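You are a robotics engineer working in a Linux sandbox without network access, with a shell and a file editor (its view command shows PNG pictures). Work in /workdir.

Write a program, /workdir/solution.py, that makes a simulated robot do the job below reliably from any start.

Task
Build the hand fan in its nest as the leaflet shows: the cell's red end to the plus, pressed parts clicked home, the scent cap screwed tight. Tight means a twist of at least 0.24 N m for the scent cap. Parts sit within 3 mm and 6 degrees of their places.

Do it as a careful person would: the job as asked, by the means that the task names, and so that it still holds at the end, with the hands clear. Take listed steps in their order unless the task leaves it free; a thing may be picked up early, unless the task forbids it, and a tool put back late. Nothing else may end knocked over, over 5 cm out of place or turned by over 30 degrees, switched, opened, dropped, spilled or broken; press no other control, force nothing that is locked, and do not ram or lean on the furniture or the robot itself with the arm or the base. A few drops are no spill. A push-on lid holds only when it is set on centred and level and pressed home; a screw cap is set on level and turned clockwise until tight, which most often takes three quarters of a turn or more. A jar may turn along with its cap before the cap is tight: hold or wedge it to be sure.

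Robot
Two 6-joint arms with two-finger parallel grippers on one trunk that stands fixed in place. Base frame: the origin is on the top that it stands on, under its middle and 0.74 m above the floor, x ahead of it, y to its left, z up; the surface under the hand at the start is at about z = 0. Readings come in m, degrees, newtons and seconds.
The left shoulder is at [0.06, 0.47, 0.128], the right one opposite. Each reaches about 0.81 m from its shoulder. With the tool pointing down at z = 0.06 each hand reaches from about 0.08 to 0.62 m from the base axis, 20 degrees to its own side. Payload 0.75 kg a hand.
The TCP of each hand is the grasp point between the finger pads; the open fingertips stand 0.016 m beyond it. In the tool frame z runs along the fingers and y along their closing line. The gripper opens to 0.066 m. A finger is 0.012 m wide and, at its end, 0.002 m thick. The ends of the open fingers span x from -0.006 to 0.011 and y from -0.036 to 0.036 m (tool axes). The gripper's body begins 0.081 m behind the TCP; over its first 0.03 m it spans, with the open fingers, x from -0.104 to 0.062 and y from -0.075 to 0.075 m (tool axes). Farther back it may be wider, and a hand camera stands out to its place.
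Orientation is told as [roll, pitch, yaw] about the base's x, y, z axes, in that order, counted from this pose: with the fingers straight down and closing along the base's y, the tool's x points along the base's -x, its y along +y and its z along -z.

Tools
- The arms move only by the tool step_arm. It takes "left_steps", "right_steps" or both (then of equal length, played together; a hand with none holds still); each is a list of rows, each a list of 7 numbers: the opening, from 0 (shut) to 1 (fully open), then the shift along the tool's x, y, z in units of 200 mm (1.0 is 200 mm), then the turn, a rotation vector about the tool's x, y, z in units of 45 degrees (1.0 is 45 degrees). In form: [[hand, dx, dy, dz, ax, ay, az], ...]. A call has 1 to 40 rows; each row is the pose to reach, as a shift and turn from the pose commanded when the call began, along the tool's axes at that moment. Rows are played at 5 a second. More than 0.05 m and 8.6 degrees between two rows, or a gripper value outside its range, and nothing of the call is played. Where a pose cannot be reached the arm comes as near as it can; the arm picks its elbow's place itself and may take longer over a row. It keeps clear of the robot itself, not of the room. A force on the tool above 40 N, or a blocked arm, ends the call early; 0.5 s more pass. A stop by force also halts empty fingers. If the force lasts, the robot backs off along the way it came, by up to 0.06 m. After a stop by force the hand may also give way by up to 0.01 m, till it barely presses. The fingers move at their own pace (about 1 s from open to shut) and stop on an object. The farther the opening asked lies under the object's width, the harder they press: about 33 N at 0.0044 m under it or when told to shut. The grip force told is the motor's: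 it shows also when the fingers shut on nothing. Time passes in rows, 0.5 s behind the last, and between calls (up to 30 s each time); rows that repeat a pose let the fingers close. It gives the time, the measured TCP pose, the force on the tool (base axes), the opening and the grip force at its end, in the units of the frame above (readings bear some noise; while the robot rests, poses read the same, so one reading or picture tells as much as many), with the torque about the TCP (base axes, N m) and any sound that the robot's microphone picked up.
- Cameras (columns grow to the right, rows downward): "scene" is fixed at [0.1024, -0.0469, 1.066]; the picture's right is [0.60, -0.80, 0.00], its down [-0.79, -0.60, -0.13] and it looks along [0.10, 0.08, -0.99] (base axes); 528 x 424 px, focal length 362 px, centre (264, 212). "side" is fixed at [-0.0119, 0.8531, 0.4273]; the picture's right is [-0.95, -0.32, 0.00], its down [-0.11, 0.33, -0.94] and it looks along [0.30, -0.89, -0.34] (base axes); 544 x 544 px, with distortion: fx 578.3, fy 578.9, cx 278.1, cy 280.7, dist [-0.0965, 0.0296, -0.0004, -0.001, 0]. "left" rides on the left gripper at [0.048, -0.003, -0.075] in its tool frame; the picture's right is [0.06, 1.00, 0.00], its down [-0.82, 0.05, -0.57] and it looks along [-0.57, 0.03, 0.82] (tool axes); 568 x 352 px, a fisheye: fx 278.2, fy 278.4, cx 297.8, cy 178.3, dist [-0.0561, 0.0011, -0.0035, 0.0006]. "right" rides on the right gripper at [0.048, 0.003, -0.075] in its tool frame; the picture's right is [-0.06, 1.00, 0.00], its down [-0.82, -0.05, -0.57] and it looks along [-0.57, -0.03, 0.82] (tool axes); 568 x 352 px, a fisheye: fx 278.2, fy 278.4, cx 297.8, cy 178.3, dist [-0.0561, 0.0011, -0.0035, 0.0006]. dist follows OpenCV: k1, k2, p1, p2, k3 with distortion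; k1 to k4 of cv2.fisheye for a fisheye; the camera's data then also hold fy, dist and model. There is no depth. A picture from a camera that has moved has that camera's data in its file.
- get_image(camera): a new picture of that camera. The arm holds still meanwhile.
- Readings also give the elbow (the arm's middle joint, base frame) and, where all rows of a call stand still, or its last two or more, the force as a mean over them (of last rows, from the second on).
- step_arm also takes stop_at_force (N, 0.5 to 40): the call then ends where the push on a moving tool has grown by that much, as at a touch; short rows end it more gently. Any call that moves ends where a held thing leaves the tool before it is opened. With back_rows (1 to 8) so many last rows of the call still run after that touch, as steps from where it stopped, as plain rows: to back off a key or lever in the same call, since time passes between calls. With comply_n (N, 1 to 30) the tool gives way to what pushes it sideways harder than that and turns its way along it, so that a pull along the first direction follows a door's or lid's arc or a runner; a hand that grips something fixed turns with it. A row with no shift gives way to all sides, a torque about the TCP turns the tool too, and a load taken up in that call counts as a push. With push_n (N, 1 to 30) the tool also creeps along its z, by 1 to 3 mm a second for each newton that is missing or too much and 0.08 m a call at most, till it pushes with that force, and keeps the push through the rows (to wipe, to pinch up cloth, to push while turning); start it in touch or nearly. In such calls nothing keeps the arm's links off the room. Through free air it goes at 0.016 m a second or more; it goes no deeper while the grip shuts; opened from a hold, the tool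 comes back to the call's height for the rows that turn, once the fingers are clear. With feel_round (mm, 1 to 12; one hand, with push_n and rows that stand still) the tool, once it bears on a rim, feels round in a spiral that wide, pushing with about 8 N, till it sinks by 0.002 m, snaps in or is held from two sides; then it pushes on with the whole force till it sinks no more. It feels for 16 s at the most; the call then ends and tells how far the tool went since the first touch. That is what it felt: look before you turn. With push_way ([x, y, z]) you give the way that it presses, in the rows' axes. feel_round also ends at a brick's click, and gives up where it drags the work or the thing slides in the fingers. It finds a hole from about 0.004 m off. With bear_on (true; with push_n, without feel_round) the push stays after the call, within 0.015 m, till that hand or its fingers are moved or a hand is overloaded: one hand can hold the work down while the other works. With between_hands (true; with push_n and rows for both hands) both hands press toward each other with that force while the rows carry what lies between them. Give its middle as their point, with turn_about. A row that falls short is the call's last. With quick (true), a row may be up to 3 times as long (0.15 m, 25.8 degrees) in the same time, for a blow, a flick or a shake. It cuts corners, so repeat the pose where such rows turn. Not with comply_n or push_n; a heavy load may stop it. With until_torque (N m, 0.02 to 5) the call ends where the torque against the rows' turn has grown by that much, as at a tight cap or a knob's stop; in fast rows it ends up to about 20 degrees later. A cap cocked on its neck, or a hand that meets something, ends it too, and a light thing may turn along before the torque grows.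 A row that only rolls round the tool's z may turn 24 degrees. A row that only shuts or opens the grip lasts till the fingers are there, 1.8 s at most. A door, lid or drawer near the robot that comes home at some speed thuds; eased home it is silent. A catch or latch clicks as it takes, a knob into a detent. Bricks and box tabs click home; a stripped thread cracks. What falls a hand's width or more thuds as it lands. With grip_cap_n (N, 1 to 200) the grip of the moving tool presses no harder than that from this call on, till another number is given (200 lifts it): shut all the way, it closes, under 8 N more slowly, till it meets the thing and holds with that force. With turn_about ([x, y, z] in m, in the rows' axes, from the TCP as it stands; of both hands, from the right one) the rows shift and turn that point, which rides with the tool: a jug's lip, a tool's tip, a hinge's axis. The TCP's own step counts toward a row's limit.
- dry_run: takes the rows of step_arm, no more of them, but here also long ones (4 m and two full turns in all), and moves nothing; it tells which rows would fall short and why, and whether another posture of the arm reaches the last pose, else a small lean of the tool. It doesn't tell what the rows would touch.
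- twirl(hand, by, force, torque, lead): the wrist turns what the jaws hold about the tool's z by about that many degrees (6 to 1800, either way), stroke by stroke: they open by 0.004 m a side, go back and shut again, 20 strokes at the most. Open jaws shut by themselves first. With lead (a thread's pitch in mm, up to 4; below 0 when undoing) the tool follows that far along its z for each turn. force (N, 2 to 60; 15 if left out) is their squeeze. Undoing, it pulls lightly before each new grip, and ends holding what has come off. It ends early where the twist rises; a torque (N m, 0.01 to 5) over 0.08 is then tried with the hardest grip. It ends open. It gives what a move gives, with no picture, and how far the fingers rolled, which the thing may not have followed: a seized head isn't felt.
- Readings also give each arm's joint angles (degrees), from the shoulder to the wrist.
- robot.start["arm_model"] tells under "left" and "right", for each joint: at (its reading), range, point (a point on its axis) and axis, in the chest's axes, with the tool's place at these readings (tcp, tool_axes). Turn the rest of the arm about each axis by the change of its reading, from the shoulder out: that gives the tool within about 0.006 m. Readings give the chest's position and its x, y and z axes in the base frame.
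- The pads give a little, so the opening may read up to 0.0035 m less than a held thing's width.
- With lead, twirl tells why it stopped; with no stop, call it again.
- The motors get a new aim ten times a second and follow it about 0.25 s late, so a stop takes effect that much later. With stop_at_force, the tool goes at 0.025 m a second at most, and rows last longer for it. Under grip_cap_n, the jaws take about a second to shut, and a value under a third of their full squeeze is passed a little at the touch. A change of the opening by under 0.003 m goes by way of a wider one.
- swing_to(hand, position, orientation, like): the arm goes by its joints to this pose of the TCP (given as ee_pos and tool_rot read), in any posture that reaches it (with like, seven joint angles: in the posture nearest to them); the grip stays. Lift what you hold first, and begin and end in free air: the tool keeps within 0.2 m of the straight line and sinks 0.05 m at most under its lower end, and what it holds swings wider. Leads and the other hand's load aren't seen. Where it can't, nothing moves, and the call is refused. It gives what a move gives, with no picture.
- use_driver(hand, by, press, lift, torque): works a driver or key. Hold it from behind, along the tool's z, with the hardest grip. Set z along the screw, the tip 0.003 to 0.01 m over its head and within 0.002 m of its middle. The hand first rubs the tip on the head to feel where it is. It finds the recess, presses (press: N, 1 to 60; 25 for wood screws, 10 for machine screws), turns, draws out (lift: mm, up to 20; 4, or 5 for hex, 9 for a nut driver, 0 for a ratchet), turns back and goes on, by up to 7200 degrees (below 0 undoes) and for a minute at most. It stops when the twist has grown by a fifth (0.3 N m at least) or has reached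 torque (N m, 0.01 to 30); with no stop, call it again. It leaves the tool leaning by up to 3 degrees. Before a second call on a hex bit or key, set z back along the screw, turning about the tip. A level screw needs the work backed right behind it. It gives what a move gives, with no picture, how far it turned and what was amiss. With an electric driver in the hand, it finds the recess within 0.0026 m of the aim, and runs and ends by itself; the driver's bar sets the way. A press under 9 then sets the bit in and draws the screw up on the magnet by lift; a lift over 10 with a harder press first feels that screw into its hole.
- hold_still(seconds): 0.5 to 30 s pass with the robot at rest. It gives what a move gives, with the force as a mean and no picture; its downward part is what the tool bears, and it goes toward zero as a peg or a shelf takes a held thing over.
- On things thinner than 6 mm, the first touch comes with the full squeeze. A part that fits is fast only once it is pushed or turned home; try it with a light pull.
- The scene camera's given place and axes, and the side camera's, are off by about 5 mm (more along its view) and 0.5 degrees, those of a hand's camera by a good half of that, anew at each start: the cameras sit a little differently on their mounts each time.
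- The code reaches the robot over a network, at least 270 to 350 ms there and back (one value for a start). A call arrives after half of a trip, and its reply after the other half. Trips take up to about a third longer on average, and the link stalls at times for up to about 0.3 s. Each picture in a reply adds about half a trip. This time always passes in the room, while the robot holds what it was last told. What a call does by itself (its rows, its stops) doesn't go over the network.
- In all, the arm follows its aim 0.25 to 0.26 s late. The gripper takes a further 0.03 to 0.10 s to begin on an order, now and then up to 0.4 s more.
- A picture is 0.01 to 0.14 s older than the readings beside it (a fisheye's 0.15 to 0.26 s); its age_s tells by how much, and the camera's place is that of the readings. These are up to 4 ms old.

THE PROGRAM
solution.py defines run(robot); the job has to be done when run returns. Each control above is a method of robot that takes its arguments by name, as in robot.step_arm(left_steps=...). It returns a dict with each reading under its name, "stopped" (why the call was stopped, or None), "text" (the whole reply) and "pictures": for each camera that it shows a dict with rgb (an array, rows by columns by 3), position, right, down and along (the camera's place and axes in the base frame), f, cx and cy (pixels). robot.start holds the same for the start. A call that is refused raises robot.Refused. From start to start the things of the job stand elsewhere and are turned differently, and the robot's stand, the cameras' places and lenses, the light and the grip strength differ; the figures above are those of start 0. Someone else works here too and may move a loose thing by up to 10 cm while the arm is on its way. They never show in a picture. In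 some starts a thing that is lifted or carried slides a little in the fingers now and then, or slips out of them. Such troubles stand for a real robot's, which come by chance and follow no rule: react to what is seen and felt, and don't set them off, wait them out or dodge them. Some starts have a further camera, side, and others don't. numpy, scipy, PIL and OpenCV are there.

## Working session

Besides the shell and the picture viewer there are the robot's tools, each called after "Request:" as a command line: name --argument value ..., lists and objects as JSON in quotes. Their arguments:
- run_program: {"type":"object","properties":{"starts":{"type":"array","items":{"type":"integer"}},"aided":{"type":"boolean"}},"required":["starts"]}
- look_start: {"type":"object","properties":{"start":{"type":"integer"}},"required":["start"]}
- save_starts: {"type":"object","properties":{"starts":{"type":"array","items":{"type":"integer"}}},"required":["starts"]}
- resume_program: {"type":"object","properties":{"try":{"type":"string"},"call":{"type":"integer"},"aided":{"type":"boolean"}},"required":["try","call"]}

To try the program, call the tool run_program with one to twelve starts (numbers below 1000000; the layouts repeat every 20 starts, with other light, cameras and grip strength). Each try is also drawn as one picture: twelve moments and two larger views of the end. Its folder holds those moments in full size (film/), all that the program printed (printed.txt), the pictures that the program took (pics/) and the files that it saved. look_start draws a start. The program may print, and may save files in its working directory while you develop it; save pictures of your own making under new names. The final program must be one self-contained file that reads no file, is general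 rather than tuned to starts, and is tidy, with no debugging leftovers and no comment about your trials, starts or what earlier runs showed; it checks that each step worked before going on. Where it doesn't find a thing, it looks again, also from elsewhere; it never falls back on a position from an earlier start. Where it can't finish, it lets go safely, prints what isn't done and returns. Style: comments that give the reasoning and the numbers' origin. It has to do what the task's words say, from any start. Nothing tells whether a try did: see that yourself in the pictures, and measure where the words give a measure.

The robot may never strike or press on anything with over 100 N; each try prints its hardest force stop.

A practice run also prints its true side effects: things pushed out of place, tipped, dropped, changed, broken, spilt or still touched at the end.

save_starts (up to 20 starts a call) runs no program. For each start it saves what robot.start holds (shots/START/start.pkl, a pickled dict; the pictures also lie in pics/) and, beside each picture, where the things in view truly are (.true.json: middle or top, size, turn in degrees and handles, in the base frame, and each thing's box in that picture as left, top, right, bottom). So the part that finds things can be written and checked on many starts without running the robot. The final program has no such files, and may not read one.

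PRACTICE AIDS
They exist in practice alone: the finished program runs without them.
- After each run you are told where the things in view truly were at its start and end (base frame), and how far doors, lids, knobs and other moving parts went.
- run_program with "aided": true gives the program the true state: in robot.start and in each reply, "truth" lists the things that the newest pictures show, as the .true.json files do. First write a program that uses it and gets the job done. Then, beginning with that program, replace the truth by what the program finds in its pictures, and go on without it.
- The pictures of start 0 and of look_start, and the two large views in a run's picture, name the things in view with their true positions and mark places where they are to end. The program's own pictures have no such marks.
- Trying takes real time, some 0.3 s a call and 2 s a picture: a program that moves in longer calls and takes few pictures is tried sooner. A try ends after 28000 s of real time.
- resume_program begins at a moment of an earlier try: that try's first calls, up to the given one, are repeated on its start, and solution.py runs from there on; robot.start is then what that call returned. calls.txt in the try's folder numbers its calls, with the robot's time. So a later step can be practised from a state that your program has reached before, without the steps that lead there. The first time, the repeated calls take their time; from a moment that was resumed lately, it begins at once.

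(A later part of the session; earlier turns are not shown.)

```bash
cd /workdir; cat src/10_geo.py src/40_arm.py src/50_hand.py
```

```text
import itertools
import re
from functools import partial

import cv2
import numpy as np
from scipy.optimize import least_squares
from scipy.spatial.transform import Rotation

DEG = np.pi / 180
DOWN = np.diag([-1.0, 1.0, -1.0])  # the tool's axes at orientation [0, 0, 0]


# --------------------------------------------------------------------------------------
# Rigid motions. A pose is a 4 x 4 matrix, a twist is [shift, rotation vector].
# --------------------------------------------------------------------------------------

def pose(rotation=np.eye(3), place=(0, 0, 0)):
    result = np.eye(4)
    result[:3, :3] = rotation
    result[:3, 3] = place
    return result


def inverse(t):
    return pose(t[:3, :3].T, -t[:3, :3].T @ t[:3, 3])


def rotation_of(vector):
    return cv2.Rodrigues(np.asarray(vector, float))[0]


def vector_of(rotation):
    return Rotation.from_matrix(rotation).as_rotvec()


def from_twist(twist):
    return pose(rotation_of(twist[3:]), twist[:3])


def to_twist(t):
    return np.r_[t[:3, 3], vector_of(t[:3, :3])]


def apply(t, points):
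    return np.asarray(points, float) @ t[:3, :3].T + t[:3, 3]


def level(x=0.0, y=0.0, z=0.0, yaw=0.0):
    return pose(rotation_of([0, 0, yaw]), [x, y, z])


def shifted(t, x=0.0, y=0.0, z=0.0):
    return level(x, y, z) @ t


def apart(one, other):
    return np.linalg.norm(one[:3, 3] - other[:3, 3])


def yaw_of(t):
    return np.arctan2(t[1, 0] - t[0, 1], t[0, 0] + t[1, 1])


def tilt_of(t):
    return np.arccos(np.clip(t[2, 2], -1, 1))


def wrapped(angle):
    return (angle + np.pi) % (2 * np.pi) - np.pi


def pointing(yaw, lean):
    """Tool rotation with the closing line level and the fingers leaning toward `yaw`."""
    return rotation_of([0, 0, yaw]) @ rotation_of([0, -lean, 0]) @ DOWN


def adjoint(t):
    """Matrix that carries a small twist from the frame t into t's parent frame."""
    rotation = t[:3, :3]
    lever = np.cross(t[:3, 3], rotation.T).T
    return np.block([[rotation, lever], [np.zeros((3, 3)), rotation]])


def spread(across, up, tilt, yaw):
    """Covariance of a pose in its own frame, from deviations in mm and degrees."""
    return np.diag(np.array([across, across, up, tilt * DEG, tilt * DEG, yaw * DEG]) ** 2)


def nearest_rotation(matrix):
    u, _, vt = np.linalg.svd(np.asarray(matrix, float))
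    return u @ vt


def unit(vectors):
    return vectors / (np.linalg.norm(vectors, axis=-1, keepdims=True) + 1e-12)


# --------------------------------------------------------------------------------------
# The arm. All motion is planned in joint angles, where sag and friction are simple.
# --------------------------------------------------------------------------------------

FULL_OPENING = 66.0
FINGERTIP = np.array([3.8, 0.0, 16.0])  # middle of the two fingertips in the tool frame
# N mm of torque for each radian between a joint and its command, from pressing on the table.
JOINT_STIFFNESS = np.array([200e3, 200e3, 220e3, 60e3, 68e3, 17e3])


class Interrupted(Exception):
    """A move ended early, or the arm is not where it was sent."""


class Chain:
    """Forward and inverse kinematics from the robot's own arm model."""

    JOINTS = [0, 1, 3, 4, 5, 6]  # the third of the seven listed joints is a dummy

    def __init__(self, model, chest):
        self.home = np.radians(model["at"])[self.JOINTS]
        self.limits = np.radians(model["range"])[self.JOINTS]
        self.points = apply(chest, 1000 * np.array(model["point"])[self.JOINTS])
        self.axes = unit(np.array(model["axis"])[self.JOINTS]) @ chest[:3, :3].T
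        self.tool = chest @ pose(nearest_rotation(np.transpose(model["tool_axes"])),
                                 1000 * np.array(model["tcp"]))
        self.shoulder = self.points[1]

    def frames(self, q):
        """The tool's pose, and each joint's axis and a point on it."""
        rotation, shift = np.eye(3), np.zeros(3)
        axes, points = np.empty((6, 3)), np.empty((6, 3))
        for k in range(6):
            axes[k], points[k] = rotation @ self.axes[k], rotation @ self.points[k] + shift
            rotation = rotation @ rotation_of(self.axes[k] * (q[k] - self.home[k]))
            shift = points[k] - rotation @ self.points[k]
        return pose(rotation, shift) @ self.tool, axes, points

    def forward(self, q):
        return self.frames(q)[0]

    def jacobian(self, q):
        tool, axes, points = self.frames(q)
        return tool, np.vstack([np.cross(axes, tool[:3, 3] - points).T, axes.T])

    def solve(self, goal, q):
        """The joint angles for `goal` that are reached from q; None if there are none."""
        q = np.array(q, float)
        scale = np.array([1, 1, 1, 200, 200, 200])
        for _ in range(25):
            tool, jacobian = self.jacobian(q)
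            error = scale * np.r_[goal[:3, 3] - tool[:3, 3],
                                  vector_of(goal[:3, :3] @ tool[:3, :3].T)]
            if np.abs(error).max() < 0.005:
                return q
            jacobian = jacobian * scale[:, None]
            step = np.linalg.solve(jacobian.T @ jacobian + 4 * np.eye(6), jacobian.T @ error)
            q += step * min(1.0, 0.5 / np.abs(step).max())
            q[2] = max(q[2], 2 * DEG)  # the elbow bends one way only
        return None


class Arm:
    """`q` are the joint angles as the motors read them; the links stand at q + `zero_error`."""

    def __init__(self, robot, side, clicks):
        self.robot, self.side = robot, side
        self.sign = 1 if side == "left" else -1
        start = robot.start
        chest = pose(nearest_rotation(np.transpose(start["chest axes"])),
                     1000 * np.array(start["chest position"]))
        self.chain = Chain(start["arm_model"][side], chest)
        self.zero_error = np.zeros(6)
        self.mount = None          # the camera's pose in the tool frame
        self.opening = FULL_OPENING
        self.learnt = np.zeros((6, 2))  # what the model lacks of each joint's sag and friction
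        self.forget_sag()
        self.bearing = np.zeros(6)      # the share of the command that presses down
        self.clicks = clicks            # catches that were heard to "snap" in or "pop" out
        self.load = None                # (part, its pose in the tool frame)
        self.read(start)
        self.command, self.in_step = self.q.copy(), False

    # ---- state

    def read(self, reply):
        side = self.side
        rotation = Rotation.from_euler("xyz", reply[side + "_tool_rot"], degrees=True).as_matrix()
        reading = pose(rotation @ DOWN, 1000 * np.array(reply[side + "_ee_pos"]))
        # Joints (to 0.1 degrees) and pose (to 0.1 mm and degrees) together give q more finely.
        q = np.radians(reply[side + "_joint angles"])[Chain.JOINTS]
        tool, jacobian = self.chain.jacobian(q)
        error = np.r_[reading[:3, 3] - tool[:3, 3], vector_of(reading[:3, :3] @ tool[:3, :3].T)]
        weighted = jacobian.T * np.repeat([1, 1 / DEG ** 2], 3)
        self.q = q + np.linalg.solve(weighted @ jacobian + np.eye(6) / DEG ** 2, weighted @ error)
        self.force = np.array(reply.get(side + "_mean force", reply[side + "_force"]))
        self.torque = np.array(reply[side + "_torque"])
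        self.width = 1000 * reply[side + "_width"]
        self.squeeze = reply[side + "_grasp_force"]
        for line in reply["text"].splitlines():
            if line.startswith("heard:"):
                self.clicks += re.findall("snap|pop", line)
        self.reply = reply

    def last_heard(self, click):
        return self.clicks[-1:] == [click]

    def tool(self, q=None):
        return self.chain.forward((self.q if q is None else q) + self.zero_error)

    def reach(self, goal, q):
        """Joint angles for a pose, in the posture of q; None if out of range."""
        q = self.chain.solve(goal, q + self.zero_error)
        if q is None or (q < self.chain.limits[:, 0] + 5 * DEG).any() or (
                q > self.chain.limits[:, 1] - 5 * DEG).any():
            return None
        return q - self.zero_error

    def near(self, goal, q=None):
        q = self.reach(goal, self.q if q is None else q)
        if q is None:
            raise Interrupted("a pose is out of reach")
        return q

    def posture(self, goal):
        """Joint angles for a pose with the elbow up and the wrist down; None if out of range."""
        wrist = goal[:3, 3] - 200 * goal[:3, 2] - self.chain.shoulder  # 200 mm behind the TCP
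        if np.linalg.norm(wrist) > 600:
            return None
        home, q = self.chain.tool, self.chain.home.copy()
        reach = home[:3, 3] - self.chain.shoulder
        swing = wrapped(np.arctan2(wrist[1], wrist[0]) - np.arctan2(reach[1], reach[0]))
        q[0] += swing * np.sign(self.chain.axes[0, 2])
        roll = yaw_of(goal @ pose(DOWN)) - yaw_of(home @ pose(DOWN)) - swing
        q[5] = wrapped(q[5] + roll * np.sign(self.chain.axes[5, 2]))
        q = self.chain.solve(goal, q)
        if q is None:
            return None
        q[5] = wrapped(q[5])
        room = np.minimum(q - self.chain.limits[:, 0], self.chain.limits[:, 1] - q)
        return q - self.zero_error if room.min() > 12 * DEG and q[4] > 12 * DEG else None

    # ---- sag and friction

    def lead(self, q, way):
        """How far the command must lie beyond q for joints that come from the side `way`."""
        tool, _, points = self.chain.frames(q)
        out = np.linalg.norm((tool[:3, 3] - points[1])[:2])
        # Measured in free air: the shoulder's sag and friction grow with the reach.
        sag = np.array([0, -0.0029 * (out - 90), -0.5, 0, 0, 0])
        friction = np.array([0.22, 0.15 - 0.35 * sag[1], 0.3, 0.2, 0.1, 0.35])
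        return sag * DEG + self.learnt[:, 0] + way * np.maximum(friction * DEG + self.learnt[:, 1], 0)

    def forget_sag(self):
        self.learnt[:, 0] = 0
        self.doubt = np.tile(np.diag([0.2 * DEG, 0.15 * DEG]) ** 2, (6, 1, 1))

    def learn(self, miss, way, travel):
        """Kalman update after a free move: friction stays, the sag changes with the posture."""
        for k in np.flatnonzero(travel > 0.1 * DEG):
            doubt, row = self.doubt[k], np.array([1, way[k]])
            doubt[0, 0] += (0.02 * DEG + 0.004 * travel.max()) ** 2
            gain = doubt @ row / (row @ doubt @ row + (0.13 * DEG) ** 2)
            self.learnt[k] += gain * np.clip(miss[k], -0.5 * DEG, 0.5 * DEG)  # more is a touch
            doubt -= np.outer(gain, row @ doubt)

    def send(self, commands, openings=None, **options):
        """Play joint commands as rows, at most 40 to a call."""
        openings = [self.opening] * len(commands) if openings is None else openings
        for first in range(0, len(commands), 40):
            back, rows = inverse(self.chain.forward(self.command)), []
            for command, opening in list(zip(commands, openings))[first:first + 40]:
                twist = to_twist(back @ self.chain.forward(command))
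                rows.append([float(np.clip(opening / FULL_OPENING, 0, 1)),
                             *(twist[:3] / 200).tolist(), *(twist[3:] / (45 * DEG)).tolist()])
            self.order(self.robot.step_arm, **{self.side + "_steps": rows}, **options)
            self.command, self.opening = np.array(command), opening

    def order(self, control, **arguments):
        try:
            self.read(control(**arguments))
        except self.robot.Refused as refusal:
            raise Interrupted(f"the robot refuses a move ({refusal})") from None
        if self.reply["stopped"]:
            # After an early end, the commanded pose that rows count from is only roughly known.
            self.command, self.bearing = self.q + self.lead(self.q, 0), np.zeros(6)
            self.in_step = False
            raise Interrupted(self.reply["stopped"])

    def follow(self, path, force=None, **options):
        """Go through joint angles, each joint's command leading it by its sag and friction.

        Near or in touch, give a force: the tool then also bears straight down with so many N.
        """
        before, command = self.q, self.command - self.bearing
        self.bearing = -(force or 0) * self.chain.jacobian(path[-1])[1][2] / JOINT_STIFFNESS
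        anchor, way, commands = before.copy(), np.zeros(6), []
        for q in path:
            moves = np.abs(q - anchor) > 0.04 * DEG  # the others keep their command, and so stay
            way[moves], anchor[moves] = np.sign(q - anchor)[moves], q[moves]
            command = np.where(moves, q + self.lead(q, way), command)
            commands.append(command + self.bearing)
        self.send(commands if options.get("quick") else self.spaced(commands), **options)
        miss = path[-1] - self.q
        if force is None:
            if np.abs(miss).max() > 2.5 * DEG:
                self.in_step = False
                raise Interrupted("the arm did not get where it was sent")
            self.learn(miss, way, np.abs(self.q - before))

    def spaced(self, commands, shift=42.0, turn=7.5 * DEG):
        """The commands, with more put between them where a row would be too long."""
        rows, last = [], self.command
        for command in commands:
            count = 1
            while True:
                steps = np.linspace(last, command, count + 1)
                poses = [self.chain.forward(step) for step in steps]
                twists = np.array([to_twist(inverse(a) @ b) for a, b in zip(poses, poses[1:])])
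                excess = max(np.linalg.norm(twists[:, :3], axis=1).max() / shift,
                             np.linalg.norm(twists[:, 3:], axis=1).max() / turn)
                if excess <= 1:
                    break
                count = max(count + 1, int(count * excess))
            rows += list(steps[1:])
            last = command
        return rows

    # ---- moves

    def swing(self, q):
        """Go by the robot's own joint move, after which the commanded pose is known again."""
        command = q + self.lead(q, np.sign(q - self.q))
        goal = self.chain.forward(command)
        angles = Rotation.from_matrix(goal[:3, :3] @ DOWN).as_euler("xyz", degrees=True)
        self.order(self.robot.swing_to, hand=self.side, position=(goal[:3, 3] / 1000).tolist(),
                   orientation=angles.tolist(), like=np.degrees(np.insert(command, 2, 0)).tolist())
        self.command, self.bearing, self.in_step = command, np.zeros(6), True

    def straight(self, goal, step=12.0):
        """Joint angles along the straight line from the tool to `goal`."""
        start = self.tool()
        shift, turn = goal[:3, 3] - start[:3, 3], vector_of(goal[:3, :3] @ start[:3, :3].T)
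        count = int(max(np.linalg.norm(shift) / step, np.linalg.norm(turn) / (6 * DEG))) + 1
        path = [self.q]
        for part in np.arange(1, count + 1) / count:
            path.append(self.near(pose(rotation_of(turn * part) @ start[:3, :3],
                                       start[:3, 3] + shift * part), path[-1]))
        return path[1:]

    def slide(self, goal, force=None):
        self.follow(self.straight(goal), force)

    def miss(self, goal, point=FINGERTIP):
        return apply(goal, point) - apply(self.tool(), point)

    def settle(self, goal, across, up, point=FINGERTIP):
        """Creep up on a pose: each move ends about 0.5 mm off, but the reading tells where.

        A stretched arm sticks and slips by a millimetre or more, so the demands ease with time.
        """
        for count in range(13):
            miss = self.miss(goal, point)
            turn = np.linalg.norm(vector_of(goal[:3, :3] @ self.tool()[:3, :3].T))
            off = max(np.hypot(*miss[:2]) / across, abs(miss[2]) / up, turn / (0.8 * DEG))
            if off < max(1, count / 4):
                return True
            if count in (4, 8) and off > 2.5:  # a joint that sticks teaches nothing: start afresh
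                self.forget_sag()
                self.slide(shifted(goal, z=6))
            self.slide(goal)
        return False

    def bear_down(self, goal, most, deepest):
        """Sink toward a pose, harder whenever the hand stops, up to `most` N; returns its height."""
        force, height = 0, -self.miss(goal)[2]
        while force <= most and height > deepest:
            self.slide(shifted(goal, z=height - 2), force)
            before, height = height, -self.miss(goal)[2]
            force += 2 * (before - height < 0.6)
        return height

    def jaws(self, opening, **options):
        self.send([self.command] * 2, [opening] * 2, **options)

    def rest(self):
        """Let the arm come to rest: a hand camera's picture is up to 0.26 s old."""
        self.send([self.command])


# --------------------------------------------------------------------------------------
# The hand: how it looks to its own camera, and the room it takes up.
# --------------------------------------------------------------------------------------

# One finger of the shut gripper in the tool frame, from its outline in the hand cameras.
TIP_NEAR, TIP_FAR, ROOT_FAR = (8.7, -0.15, 16), (-1.1, -0.15, 16), (-21.6, 5.55, -40)
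TIP_BACK, MIDDLE_BACK = (8.7, 1.85, 16), (14.85, 15.3, -15)
FINGER_OUTLINE = [TIP_NEAR, TIP_FAR, ROOT_FAR, (-32, 8, -66), (-30, 50, -75), (20, 90, -75),
                  (28, 34, -52), (27, 29, -47), (19, 24, -36), TIP_BACK, TIP_NEAR]


def both_fingers(points, width):
    points = np.asarray(points, float) + (0, width / 2, 0)
    return points, points * (1, -1, 1)


def finger_shape(width):
    shape = Shape()
    for a, b in ((TIP_NEAR, TIP_FAR), (TIP_FAR, ROOT_FAR), (TIP_BACK, MIDDLE_BACK)):
        for points in both_fingers(np.linspace(a, b, 21)[1:-1], width):
            shape.curve(points)
    return shape


def mask_fingers(view, mount, width):
    outline = np.vstack([np.linspace(a, b, 8) for a, b in zip(FINGER_OUTLINE, FINGER_OUTLINE[1:])])
    mask = np.zeros_like(view.usable)
    for points in both_fingers(outline, width):
        pixels = view.lens.project(apply(inverse(mount), points))
        cv2.fillPoly(mask, [np.round(pixels).astype(np.int32)], 1)
    view.usable[cv2.dilate(mask, np.ones((7, 7), np.uint8)) > 0] = 0


# Boxes round the gripper's rail, its camera, the bracket opposite that, and the wrist.
HAND_BOXES = (((-24, -75, -100), (24, 75, -72)), ((30, -12, -92), (62, 12, -66)),
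              ((-115, -24, -140), (-24, 24, -98)), ((-36, -36, -235), (36, 36, -110)))
HAND_BODY = np.vstack([list(itertools.product(*(np.linspace(a, b, (b - a) // 37 + 2)
                                                for a, b in zip(*box)))) for box in HAND_BOXES])


def finger_points(width):
    sections = ((16, -2.0, 9.5, 0, 2.2), (-15, -13, 15, 3, 15.3), (-45, -24, 27, 6, 29))
    corners = np.array([[(x, y, z) for x in (x0, (x0 + x1) / 2, x1) for y in (y0, y1)]
                        for z, x0, x1, y0, y1 in sections])
    finger = np.vstack([np.linspace(corners[0], corners[1], 9),
                        np.linspace(corners[1], corners[2], 4)[1:]]).reshape(-1, 3)
    return np.vstack(both_fingers(finger, width))


def hand_points(arm):
    """Points all over the hand and what it holds, in the tool frame."""
    if arm.load is None:
        return np.vstack([HAND_BODY, finger_points(arm.opening)])
    part, held = arm.load
    return np.vstack([HAND_BODY, finger_points(part.width), apply(held, part.points)])


def take_picture(arm):
    arm.rest()
    picture = arm.robot.get_image(camera=arm.side)["pictures"][arm.side]
    if arm.mount is None:  # the picture's data tell the mount as it was drawn up
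        axes = np.transpose([picture["right"], picture["down"], picture["along"]])
        arm.mount = inverse(arm.chain.forward(arm.q)) @ pose(
            nearest_rotation(axes), 1000 * np.array(picture["position"]))
    view = View(picture, arm.tool() @ arm.mount)
    rows, columns = np.indices(view.usable.shape)
    middle = np.array(view.usable.shape) / 2
    view.usable[np.hypot(rows - middle[0], columns - middle[1]) > 262] = 0  # the lens's rim
    return view


def look(arm):
    view = take_picture(arm)
    mask_fingers(view, arm.mount, arm.width)
    return view


def calibrate_camera(arm):
    """The camera sits a few mm off its mount; the fingers' outlines tell how."""
    place = None
    for opening in (12.0, 38.0, FULL_OPENING):
        arm.jaws(opening)
        view, fingers = take_picture(arm), finger_shape(arm.width)
        if place is None:
            place = inverse(arm.mount)
            carry = adjoint(arm.mount)
            covariance = carry @ spread(3, 3, 0.25, 0.25) @ carry.T
            starts = [found for z in (-6, -3, 0, 3, 6)
                      for found in view.search(fingers, place @ level(z=z), 8, keep=1)]
        fit = max((view.refine(fingers, start, place, covariance, reaches=(4, 3, 2, 2))
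                   for start in starts), key=lambda f: f.support)
        place, covariance, starts = fit.place, fit.covariance, [fit.place]
    arm.mount = inverse(place)
    return fit.support
```

```bash
cd /workdir; cat src/25_parts.py src/27_catalogue.py src/75_cap.py src/80_job.py; cat dev/h.py
```

```text
# The sizes below were measured in close-ups of the parts from several sides. Each part's
# origin is on the table under it; the shell's and the nest's is the middle of the head,
# with the handle along -x.

def nest_shape():
    s = Shape().oblong(-150.8, 52.2, -52.2, 52.2, 8.6, step=4).box(-150.8, 52.2, -52.2, 52.2, 0, 8.6)
    s.ring(42.3, 17.3, step=3).ring(35.2, 17.3, step=3).tube(35.2, 42.3, 8.6, 17.3)
    s.box(-128.7, -108.4, -22, 22, 8.6, 23)
    for side in (1, -1):
        s.line((-128.7, side * 28.2, 32.2), (-108.4, side * 28.2, 32.2))
        s.box(-128.7, -108.4, side * 22, side * 28.2, 8.6, 32.2)
    for x in (-128.7, -108.4):
        s.line((x, -20, 23), (x, 20, 23))
    return s


def shell_shape():
    s = Shape().ring(35.1, 34, BRIM, arc=(-140, 140)).ring(31.95, 34, -1).ring(35.1, 1.4, step=3)
    s.tube(31.95, 35.1, 0, 34, outline=True).tube(0, 32, 0, 4)
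    s.ring(16.65, 13, 1).ring(11.9, 13, -1).tube(12.3, 16.6, 4, 13)            # motor seat
    s.line((-37.5, 21, 34), (-37.5, -21, 34), 1).box(-37.5, -32, -21, 21, 14, 34)  # neck
    s.line((-140, 21, 30.2), (-140, -21, 30.2), BRIM)
    s.line((-137.7, 18.8, 30.2), (-137.7, -18.8, 30.2), -1)
    s.box(-140, -137.7, -21, 21, 17, 30.2).box(-140, -37.5, -19, 19, 14, 16.8)
    for side in (1, -1):
        s.line((-40, side * 21.1, 30.2), (-140, side * 21.1, 30.2), side * BRIM)
        s.line((-40, side * 18.8, 30.2), (-137.7, side * 18.8, 30.2), -side)
        s.line((-40, side * 21.1, 17.9), (-140, side * 21.1, 17.9), step=4)
        s.box(-140, -37.5, side * 18.8, side * 21.1, 17.9, 30.2)
        s.tube(0, 2.8, 17, 25, at=(-47, side * 11)).tube(0, 1.5, 25, 31, at=(-47, side * 11))
        for x in (-126, -90):                                                  # cell cradles
            s.oblong(x, x + 4.2, *sorted((side * 9.65, side * 12.15)), 27.1, 1)
            s.box(x, x + 4.2, side * 9.65, side * 12.15, 17, 27.1)
    s.ring(8.55, 17.9, 1, at=(-56, 0)).ring(5.05, 17.9, -1, at=(-56, 0))        # key hole
    s.oblong(-70, -66.9, -13, 13, 25.05, 1).box(-70, -66.9, -13, 13, 17, 25)    # board rib
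    for x0, x1 in ((-133.8, -132), (-80.9, -78.05)):                           # contacts
        s.oblong(x0, x1, -5.1, 5.1, 29.6).box(x0, x1, -5.1, 5.1, 17, 29.6)
    return s


def motor_shape():
    """Its bare side mirrors the bench, so only the dark foot and the top make edges."""
    s = Shape().ring(12, 15.4, BRIM, step=1.2).ring(12, 1, -1).tube(0, 12, 0, 15.4)
    s.ring(3.65, 16.6, step=1.2).tube(0, 3.65, 15.4, 16.6)
    return s.tube(0, 1.45, 16.6, 26.6, outline=True).ring(1.45, 26.6, 1)


def impeller_shape():
    s = Shape().ring(11.7, 15.6, BRIM, step=1.5).tube(0, 11.7, 0, 15.6).lattice(28.7, 2, 9.3)
    t = np.linspace(0, 1, 9)[:, None]
    parabola = np.hstack([(1 - t) * (1 - 2 * t), 4 * t * (1 - t), t * (2 * t - 1)])
    # A blade's high edge, tip and low edge, each through three (radius, degrees, z) points.
    outline = ([(13, -1.1, 9.4), (19.4, 1.9, 9.3), (25.85, 12.5, 9.5)],
               [(25.85, 12.5, 9.5), (28.7, -15.6, 7.2), (26.15, -43.7, 2.5)],
               [(26.15, -43.7, 2.5), (19.6, -47.5, 2.5), (13, -49.6, 2.4)])
    for blade, points in itertools.product(range(5), outline):
        radius, angle, z = (parabola @ points).T
        angle = (angle + 72 * blade) * DEG
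        s.curve(np.c_[radius * np.cos(angle), radius * np.sin(angle), z - 0.4], -1)
    return s


def key_shape():
    s = Shape().ring(7.5, 12, step=1).ring(7.5, 5.4, step=1).ring(4.7, 0, step=1)
    return s.tube(0, 7.5, 5.4, 12, outline=True).tube(0, 4.7, 0, 5.4, outline=True)


def board_shape():
    s = Shape().oblong(-14, 14, -15, 15, 1.65, BRIM, 1.5).oblong(-14, 14, -15, 15, 0, -1, 1.5)
    s.box(-14, 14, -15, 15, 0, 1.65)
    for y in (-11, 11):                                                        # pin holes
        s.oblong(7.2, 10.8, y - 1.8, y + 1.8, 1.65, -BRIM, 1.2)
    for sides, top, sign in (((-6.35, 6.35, -6.35, 6.35), 10.75, 1),           # pot
                             ((-13.2, -8.2, -12, -3), 4.55, 1),                # plug
                             ((-12.85, -8.4, 3.8, 12.45), 3, 0)):              # chip
        s.oblong(*sides, top, sign, 1.3).box(*sides, 1.65, top)
    s.tube(0, 3.75, 10.75, 19.4, outline=True).tube(0, 2.7, 19.4, 26.1, outline=True)
    return s.ring(2.7, 26.1, 1, step=1.2)


def cell_shape():
    """The red end points along +x."""
    s = Shape().tube(0, 9.05, -24.7, 23.8, outline=True)
    for z in (-24.7, 15.8, 23.8):
        s.ring(9.05, z, step=1.2)
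    return Shape().add(s, pose(rotation_of([0, 90 * DEG, 0]), [0, 0, 9]))


def cover_shape():
    s = Shape().oblong(-51, 51, -21, 21, 5.6, step=3).box(-51, 51, -21, 21, 5.6, 15.75)
    s.box(-49.9, 49.1, -18, 18, 15.75, 19.6).box(-48, 48, -18.5, 18.5, 0, 5.6)
    s.oblong(28.55, 37.35, -4.4, 4.4, 19.6, -BRIM, 1)
    for side, end in ((1, 49.1), (-1, -49.9)):
        s.line((51, side * 21, 15.75), (-51, side * 21, 15.75), side * BRIM, 3)
        s.line((end, -14, 19.6), (end, 14, 19.6), side * BRIM)
        s.line((side * 51, -18, 17.8), (side * 51, 18, 17.8), side * BRIM)
    return s


def grille_shape():
    s = Shape().ring(35.1, 16.1, BRIM).ring(30.05, 16.1, -1).ring(35.1, 6.1)
    s.tube(30.05, 35.1, 6.1, 16.1, outline=True).tube(29, 31.5, 0, 6.1).lattice(30, 12, 16)
    s.ring(15.1, 24.6, 1).tube(0, 15.1, 14, 24.6, outline=True)
    return s.ring(11.55, 29.15, 1).ring(9.55, 29.15, -1).tube(9.55, 11.55, 24.6, 29.15)


def disc_shape(radius, low, high):
    """Both rims are rounded off; `low` and `high` are where the straight side ends."""
    s = Shape().ring(radius, high, BRIM, step=1.2).ring(radius, low, step=1.5)
    return s.tube(0, radius, 0, high, outline=True)


def cap_shape():
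    """Like the motor's, its side is a mirror."""
    return Shape().ring(14.95, 12.2, BRIM, step=1.2).tube(0, 14.95, 0, 12.2)


def leaflet_shape():
    """A tent card, from the middle of its front foot; it leans back by 36 degrees."""
    return Shape().add(Shape().box(-2, 160, -212, 212, 0, 328), pose(rotation_of([0, 36 * DEG, 0])))


# Tints as View.tints gives them, read off the parts in pictures under various light.
GREY, LILAC, PINK, YELLOW = (0.66, 0.25), (0.72, 0.48), (1.17, 0.49), (0.72, -0.42)
GREEN, BLUE = (0.0, -0.2), (0.35, 0.5)
REDDER, BRIGHTER, DARKER = (1, 0, 0), (0, 0, 1), (0, 0, -1)


class Part:
    """A part of the fan: how it looks, where it is held, and where it goes."""

    def __init__(self, name, shape, tint, seat, entry, grip, width, clicks=False,
                 grip_yaws=None, mark=None, looks=0):
        self.name, self.shape, self.tint = name, shape, tint
        self.seat = level(seat[0], 0, seat[1])  # its pose in the shell's frame when it is home
        self.entry = entry                      # how far above the seat it first can touch
        self.grip = np.array([grip[0], 0, grip[1]])  # where the fingertips go
        self.width, self.clicks = width, clicks
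        self.round = grip_yaws is None          # it may be held and seated at any turn
        self.grip_yaws = np.radians(range(0, 360, 20) if self.round else grip_yaws)
        self.mark = mark                        # a spot whose tint tells its ends apart
        self.looks = looks if self.round else 1  # turns in a circle that look alike; 0 for any
        self.place = None                       # where it lies, as far as that is known
        self.origin = None                      # where it was last taken up
        self.fitted = False
        self.botched = []                       # tool poses from which taking it up has failed
        edges = shape.edges_from(np.array([1e3, 0, 0]))[:, :3]
        self.points = edges[::len(edges) // 80 + 1]
        self.top = edges[:, 2].max()
        self.radius = np.hypot(edges[:, 0], edges[:, 1]).max()

    def yaws(self, step):
        """The turns to try when looking for it."""
        return np.radians(np.arange(0, 360 / self.looks, step) if self.looks else [0])

    def grasp(self, yaw, lean):
        """The tool's pose in the part's frame. A leaning fingertip's corner dips by 5 mm sin."""
        rotation = pointing(yaw, lean)
        return pose(rotation, self.grip + (0, 0, 5 * abs(np.sin(lean))) - rotation @ FINGERTIP)


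def parts_of_the_fan():
    """In the leaflet's order."""
    ends, sides = (0, 180), (0, 90, 180, 270)
    return [
        Part("front shell", shell_shape(), LILAC + (0.05,), (0, 0), 10, (-52, 20), 42, False, ends),
        Part("motor", motor_shape(), (0.7, 0.15, 0.55), (0, 6.4), 7, (0, 10), 24, True),
        Part("five-blade impeller", impeller_shape(), GREY + (0.75,), (0, 24.5), 10, (0, 10), 23.4,
             True, looks=5),
        Part("power key", key_shape(), GREY + (0.42,), (-56, 12), 7, (0, 9), 15),
        Part("speed board", board_shape(), BLUE + (-0.05,), (-56, 25), 6, (0, 6.2), 12.7, False,
             sides, ((-10.7, -7.5, 4.55), BRIGHTER)),
        Part("short cell", cell_shape(), GREEN + (0.5,), (-106, 19), 10, (0, 7), 18, True,
             ends, ((20, 0, 18), REDDER)),
        Part("handle cover", cover_shape(), LILAC + (0.6,), (-89, 24.6), 6, (0, 8), 42, True,
             ends, ((33, 0, 19.6), DARKER)),
        Part("speed wheel", disc_shape(9.05, 0.8, 10.5), PINK + (0.2,), (-56, 44.5), 7, (0, 4), 18,
             True),
        Part("back grille", grille_shape(), LILAC + (0.15,), (0, 28), 6, (0, 18), 30, True),
        Part("scent pad", disc_shape(8.5, 0.75, 9.25), YELLOW + (0.7,), (0, 52.5), 5, (0, 5.5), 17),
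        Part("scent cap", cap_shape(), GREY + (0.7,), (0, 52.6), 9, (0, 5), 30),
    ]


# --------------------------------------------------------------------------------------
# The scent cap.
# --------------------------------------------------------------------------------------

TIGHT = 0.24   # N m, as the task asks
CAP_GRIP = 27  # N; the fingers then slip at 0.3 to 0.45 N m, which spares the thread


def twist_on(arm, count=1):
    """N m about the vertical against a clockwise turn, from the wrist's last motor alone."""
    axis, readings = arm.tool()[:3, 2], [arm.torque]
    for _ in range(count - 1):
        arm.rest()
        readings.append(arm.torque)
    return np.mean(readings, 0) @ axis / axis[2]


def regrip(arm, cap, at, start, end):
    """Open, go back round the cap and grip it again; returns the wrist's own friction."""
    arm.jaws(cap.width + 11)
    path = [arm.q]
    for angle in np.linspace(start, end + 5, int(abs(end - start) / 7) + 2):
        path.append(arm.near(at(angle), path[-1]))
    arm.follow(path[1:], 0)
    arm.slide(at(end))
    friction = twist_on(arm, 3)
    if not arm.settle(at(end), 0.8, 0.7):
        raise Interrupted("the hand does not get to the cap")
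    close_on(arm, cap, at(end), cap.width + 11, CAP_GRIP)
    if arm.last_heard("pop"):  # a jerk has unsnapped the grille: press it home by the cap
        arm.bear_down(at(end), 22, -4)
    return friction


def turn_cap(arm, goal, force=3):
    """Turn at whatever height the cap has come to, bearing down: a pull would unsnap the grille."""
    arm.slide(shifted(goal, z=np.clip(-arm.miss(goal)[2] - 0.3, -2.5, 4)), force)


def run_down(site, arm, goal, held):
    """Turn the cap that has been set on, stroke by stroke, until it binds."""
    cap, obstacles = site.parts[-1], site.obstacles()

    def at(angle):
        return shifted(goal @ held, z=1.5) @ level(yaw=angle * DEG) @ inverse(held)

    def is_free(angle):
        return strain(arm, at(angle)) < 6 and body_room(at(angle), obstacles) > 15
    low, high = (15 * way * len(list(itertools.takewhile(is_free, way * np.arange(15, 61, 15))))
                 for way in (-1, 1))
    angle, friction, binding = 0, np.inf, 0
    for turned in range(0, 900, 15):  # the thread is two turns long
        if angle <= low:
            angle, friction = high, regrip(arm, cap, at, angle, high)
        angle -= 15
        turn_cap(arm, at(angle))
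        binding = binding + 1 if twist_on(arm) - friction > 0.11 else 0
        log("    turn", turned, angle, "%.2f %.2f" % (twist_on(arm), friction), -arm.miss(at(angle)), arm.width, arm.clicks)
        if binding == 4:  # from the first binding to the thread's end it is about 30 degrees
            break


def brace_pose(work, yaw, roll):
    """Shut fingers, leaning far over, with their tips on the near side of the grille's rim."""
    rotation = pointing(yaw, 55 * DEG) @ rotation_of([0, 0, roll])
    rim = apply(work, (0, 0, 44)) - apply(level(yaw=yaw), (31, 0, 0))
    return pose(rotation, rim - rotation @ FINGERTIP)


def face_to_face(site, cap):
    """(turner, its grasp, helper, its yaw and roll) for two hands that lean in from opposite sides.

    At leans of 25 and 55 degrees the hands stay 29 mm apart through a stroke of 40 degrees.
    """
    work, obstacles, choices = site.work_place(), site.obstacles(), []
    for turner, helper in (site.arms, site.arms[::-1]):
        for yaw, roll in itertools.product(np.radians(range(0, 360, 10)), (90 * DEG, -90 * DEG)):
            brace = brace_pose(work, yaw + np.pi, roll)
            cost = strain(helper, brace)
            if cost == np.inf:
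                continue
            grasp = cap.grasp(yaw - yaw_of(work), 25 * DEG)
            ends = [work @ cap.seat @ level(yaw=turn * DEG) @ grasp for turn in (-20, 20)]
            room = min(body_room(tool, obstacles) for tool in ends + [brace])
            cost += max(strain(turner, end) for end in ends) + (max(0, 30 - room) / 10) ** 2
            cost += (25 * DEG / helper.posture(brace)[4]) ** 2  # a straight wrist is singular
            if room > 10:
                choices.append((cost, turner, grasp, helper, yaw + np.pi, roll))
    if not choices or min(choice[0] for choice in choices) == np.inf:
        raise Interrupted("the two hands cannot both get at the cap")
    return min(choices, key=lambda choice: choice[0])[1:]


def hold_grille(site, helper, yaw, roll):
    """Bring the shut fingers down on the grille's rim till they stop; returns where they came from."""
    helper.opening = 0.0
    away = shifted(brace_pose(site.work_place(), yaw, roll) @ level(z=-60), z=10)
    travel(site, helper, away)
    brace = brace_pose(see_work(site, helper, look(helper)), yaw, roll)
    helper.slide(shifted(brace, z=6))
    helper.settle(shifted(brace, z=6), 1, 1)
    if abs(helper.bear_down(brace, 8, -6)) > 5:
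        raise Interrupted("the other hand does not find the grille's rim")
    log("  helper", -helper.miss(brace), helper.force)
    return away


def stroke(arm, at, move):
    """Turn the hand clockwise through 40 degrees; the mean twist over the last 30 of them."""
    twists = []
    for angle in range(15, -21, -5):
        move(arm, at(angle))
        twists.append(twist_on(arm))
    return np.mean(twists[1:])


def flick(arm, at):
    """The same stroke in 0.4 s: slipping fast, the pads give about half as much twist again."""
    path = [arm.near(at(angle)) for angle in (0, -20, -20)]
    arm.follow(path, 1, quick=True)


def tighten(site):
    """The grille turns in the shell at about the twist asked for, so the other hand holds it."""
    cap = site.parts[-1]
    turner, grasp, helper, yaw, roll = face_to_face(site, cap)
    log("## tighten", turner.side, np.degrees([yaw, roll]))
    park(site, helper)
    turner.opening = cap.width + 11
    travel(site, turner, shifted(site.work_place() @ cap.seat @ grasp, z=22))
    place = see_work(site, turner, look(turner)) @ cap.seat

    def at(angle):
        return place @ level(yaw=angle * DEG) @ grasp

    def twist():
        regrip(turner, cap, at, -20, 20)
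        return stroke(turner, at, lambda arm, goal: arm.slide(goal, 1)) - friction
    turner.slide(at(0))
    turner.slide(at(20))
    friction = stroke(turner, at, Arm.slide)  # with open fingers, the twist read is the wrist's own
    away = hold_grille(site, helper, yaw, roll)
    for _ in range(22):  # enough for the whole thread
        reached = twist()
        log("  stroke", "%.2f %.2f" % (reached, friction), turner.clicks, truth(turner))
        if reached > 0.18:  # it binds
            break
    for _ in range(3):
        regrip(turner, cap, at, -20, 20)
        flick(turner, at)
        log("  flick", turner.clicks, truth(turner))
    reached = twist()
    log("  stroke", "%.2f %.2f" % (reached, friction), turner.clicks, truth(turner))
    turner.slide(at(-18), 1)  # unwind the wrist
    turner.jaws(cap.width + 11)
    helper.slide(shifted(helper.tool(), z=10), 0)
    helper.slide(away)
    park(site, helper)
    turner.slide(shifted(turner.tool(), z=25), 0)
    log("  end", truth(turner))
    if turner.last_heard("pop"):
        raise Interrupted("the grille has come loose")
    if reached < TIGHT:
        raise Interrupted(f"it took a twist of only about {reached:.2f} N m")
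    return True


# --------------------------------------------------------------------------------------
# The job.
# --------------------------------------------------------------------------------------

def recover(site):
    """After a mishap: both hands empty, in free air, and in step with the robot again."""
    site.in_doubt = True
    for arm in site.arms:
        arm.rest()
        if arm.load is not None and not grips(arm, arm.load[0]):
            arm.load = None
        if arm.load is None and arm.opening == 0 and arm.width > 2:
            arm.jaws(arm.width + 7)
        if apply(arm.tool(), FINGERTIP)[2] < 90:
            arm.slide(shifted(arm.tool(), z=30), 0)
        if not arm.in_step:
            arm.swing(arm.near(shifted(arm.tool(), z=10)))
        if arm.load is not None:
            put_back(site, arm)
    site.upset = False


def persist(site, name, step, tries):
    """Call `step` until it returns True, and recover from whatever interrupts it."""
    for _ in range(tries):
        try:
            if site.upset:
                recover(site)
            if step(site):
                return True
        except (Interrupted, np.linalg.LinAlgError) as why:
            site.upset = True
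            print(f"{name}: {why}")
            log("!!", name, why, truth(site.arms[0]), truth(site.arms[1]), trace(8 * ("get to" in str(why)) or 1))
    return False


def advance(site, part):
    """Take a part one move nearer to its seat; tells whether it is there."""
    if part.fitted:
        return True
    if part.place is None or site.in_doubt:
        take_stock(site, survey(site))
    if part.place is None:
        raise Interrupted("it is not to be seen")
    arm, grasp, target, final = plan(site, part)
    watch(site)
    log("##", part.name, arm.side, final, "lean", round(tilt_of(grasp @ pose(DOWN)) / DEG), target[:3, 3])
    park(site, site.arms[arm is site.arms[0]])
    pick(site, arm, part, grasp)
    (seat_part if final else put_down)(site, arm, target)
    return part.fitted


def withdraw(site):
    for arm in site.arms:
        park(site, arm)
    return True


def run(robot):
    site = Site(robot)
    steps = [("finding the nest", set_up, 3)]
    steps += [(f"fitting the {part.name}", partial(advance, part=part), 12) for part in site.parts]
    steps += [("tightening the scent cap", tighten, 3)]
    while steps and persist(site, *steps[0]):
        steps.pop(0)
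        checkpoint(site, "done%d" % (11 - len(steps)))
    if not persist(site, "clearing the hands", withdraw, 4):
        steps.append(("clearing the hands",))
    print("Not done: " + ", ".join(step[0] for step in steps) if steps else "The fan is built.")


import pickle, os, time, traceback
VIEWS = []; TRUTH = {}; SITE = []
LOG = open('notes.txt', 'w', buffering=1)
def log(*a): print(*a, file=LOG)
class Counting:
    def __init__(s, robot, n=0):
        s._r, s.n, s.start, s.Refused, s.last = robot, n, robot.start, robot.Refused, []
    def __getattr__(s, k):
        f = getattr(s._r, k)
        def g(**kw):
            s.n += 1
            r = f(**kw)
            if k == 'get_image' and 'truth' in r:
                s.last = r['truth']['things'] if isinstance(r['truth'], dict) else r['truth']
                for t in s.last: TRUTH[t["name"]] = t
            extra = [l for l in r.get("text", "").splitlines() if ": " in l and l.split(":")[0].replace("left_","").replace("right_","") not in KNOWN]
            if (extra or r.get("stopped")) and k != "get_image": log("   [%d]" % s.n, k, r.get("stopped"), extra)
            return r
        return g
KNOWN = {"left joints allow a turn about the tool's z of","right joints allow a turn about the tool's z of","time","ee_pos","tool_rot","force","torque","width","grasp_force","joint angles","elbow","chest position","chest axes","mean force"}
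def brief(t): return "%s %s y%d t%d" % (t["name"][-6:], np.round(np.array(t["centre"]) * 1000).astype(int), t["yaw"], t["tilt"])
def truth(arm):
    if not TRUTH: return ""
    arm.robot.get_image(camera=arm.side)
    todo = [p.name for p in SITE[0].parts if not p.fitted][:1] or ["scent cap", "back grille"]
    return [brief(t) for t in arm.robot.last if t["name"] in todo]
def note(name, arm, view, shape, fit, expected):
    VIEWS.append(dict(name=name, side=arm.side, rgb=view.rgb, lens=view.lens.__dict__, usable=np.packbits(view.usable), camera=view.camera, place=fit and fit.place, q=arm.q.copy(), mount=arm.mount, width=arm.width, expected=expected, call=arm.robot.n, truth=arm.robot.last, tool=arm.tool(), load=arm.load and (arm.load[0].name, arm.load[1]), fitted=[p.fitted for p in SITE[0].parts]))
    if fit is None: return
    d = to_twist(inverse(expected) @ view.camera @ fit.place) * [1,1,1,57.3,57.3,57.3]
    todo = [p.name for p in SITE[0].parts if not p.fitted][:1]
    log("  v%d %s %s sup %.2f n %d" % (len(VIEWS)-1, arm.side[0], name, fit.support, fit.count), d, *[brief(t) for t in arm.robot.last if t["name"] in todo and name not in ("nest", "work")])
def checkpoint(site, part, **more):
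    tag = part if isinstance(part, str) else "done%d" % site.parts.index(part)
    st = dict(arms=[{k: v for k, v in a.__dict__.items() if k not in ("robot", "reply", "chain", "load", "clicks")} for a in site.arms], loads=[a.load and (site.parts.index(a.load[0]), a.load[1]) for a in site.arms],
              parts=[(p.place, p.fitted, p.seat) for p in site.parts], nest=site.nest, start={k: v for k, v in site.arms[0].robot.start.items() if k != "pictures"},
              fixtures=[(type(s).__name__, s.__dict__, p) for s, p in site.fixtures], n=site.arms[0].robot.n, more=more, surveys=site.surveys,
              sightings=[(a.side, q, f.__dict__) for a, q, f in site.sightings])
    pickle.dump(st, open("state_%s.pkl" % tag, "wb")); log("== checkpoint", tag, "call", st["n"])
def load(robot, path):
    st = pickle.load(open(path, "rb")); r = Counting(robot, st["n"]); r.start = st["start"]
    site = Site(r)
    for a, d, l in zip(site.arms, st["arms"], st["loads"]): a.__dict__.update(d); a.load = l and (site.parts[l[0]], l[1])
    for p, (place, fitted, seat) in zip(site.parts, st["parts"]): p.place, p.fitted = place, fitted
    site.nest, site.surveys, site.fixtures = st["nest"], st["surveys"], []
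    for kind, d, p in st["fixtures"]:
        s = object.__new__(globals()[kind]); s.__dict__.update(d); site.fixtures.append((s, p))
    site.sightings = [(site.arms[side == "right"], q, Fit(**f)) for side, q, f in st["sightings"]]
    return site, st["more"]
_init = Site.__init__
def _site_init(self, robot): _init(self, robot); SITE[:] = [self]
Site.__init__ = _site_init
job = run
def run(robot):
    np.set_printoptions(suppress=True, linewidth=190, precision=2, legacy="1.25"); t0 = time.process_time()
    try: main(robot)
    except Exception: log(traceback.format_exc()); print("CRASH", traceback.format_exc()[-300:])
    finally: pickle.dump(VIEWS, open("views.pkl", "wb")); log("cpu", time.process_time() - t0)
TRACE = []
_slide = Arm.slide
def _traced(self, goal, force=None):
    try: _slide(self, goal, force)
    finally: TRACE.append((self.robot.n, force, -self.miss(goal), self.force.copy(), np.degrees(self.learnt[:3]).ravel()))
Arm.slide = _traced
def trace(n=8):
    for t in TRACE[-n:]: log("      ~", *t)
SEEN = {}
def watch(site):
    if not TRUTH: return
    r = site.arms[0].robot; r.get_image(camera="scene")
    for t in r.last:
        c = np.array(t["centre"]) * 1000; o = SEEN.get(t["name"]); part = [p for p in site.parts if p.name == t["name"]]
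        mine = part and getattr(part[0], "origin", None) is not getattr(part[0], "_seen", None)
        if part: part[0]._seen = part[0].origin
        if o is not None and not mine and "long" not in t["name"] and (np.abs(c - o[0]).max() > 1.5 + 1.5 * bool(part) or abs(t["tilt"] - o[1]) > 2): log("!m", t["name"], o[0], "->", c, "tilt", t["tilt"])
        SEEN[t["name"]] = c, t["tilt"]
```

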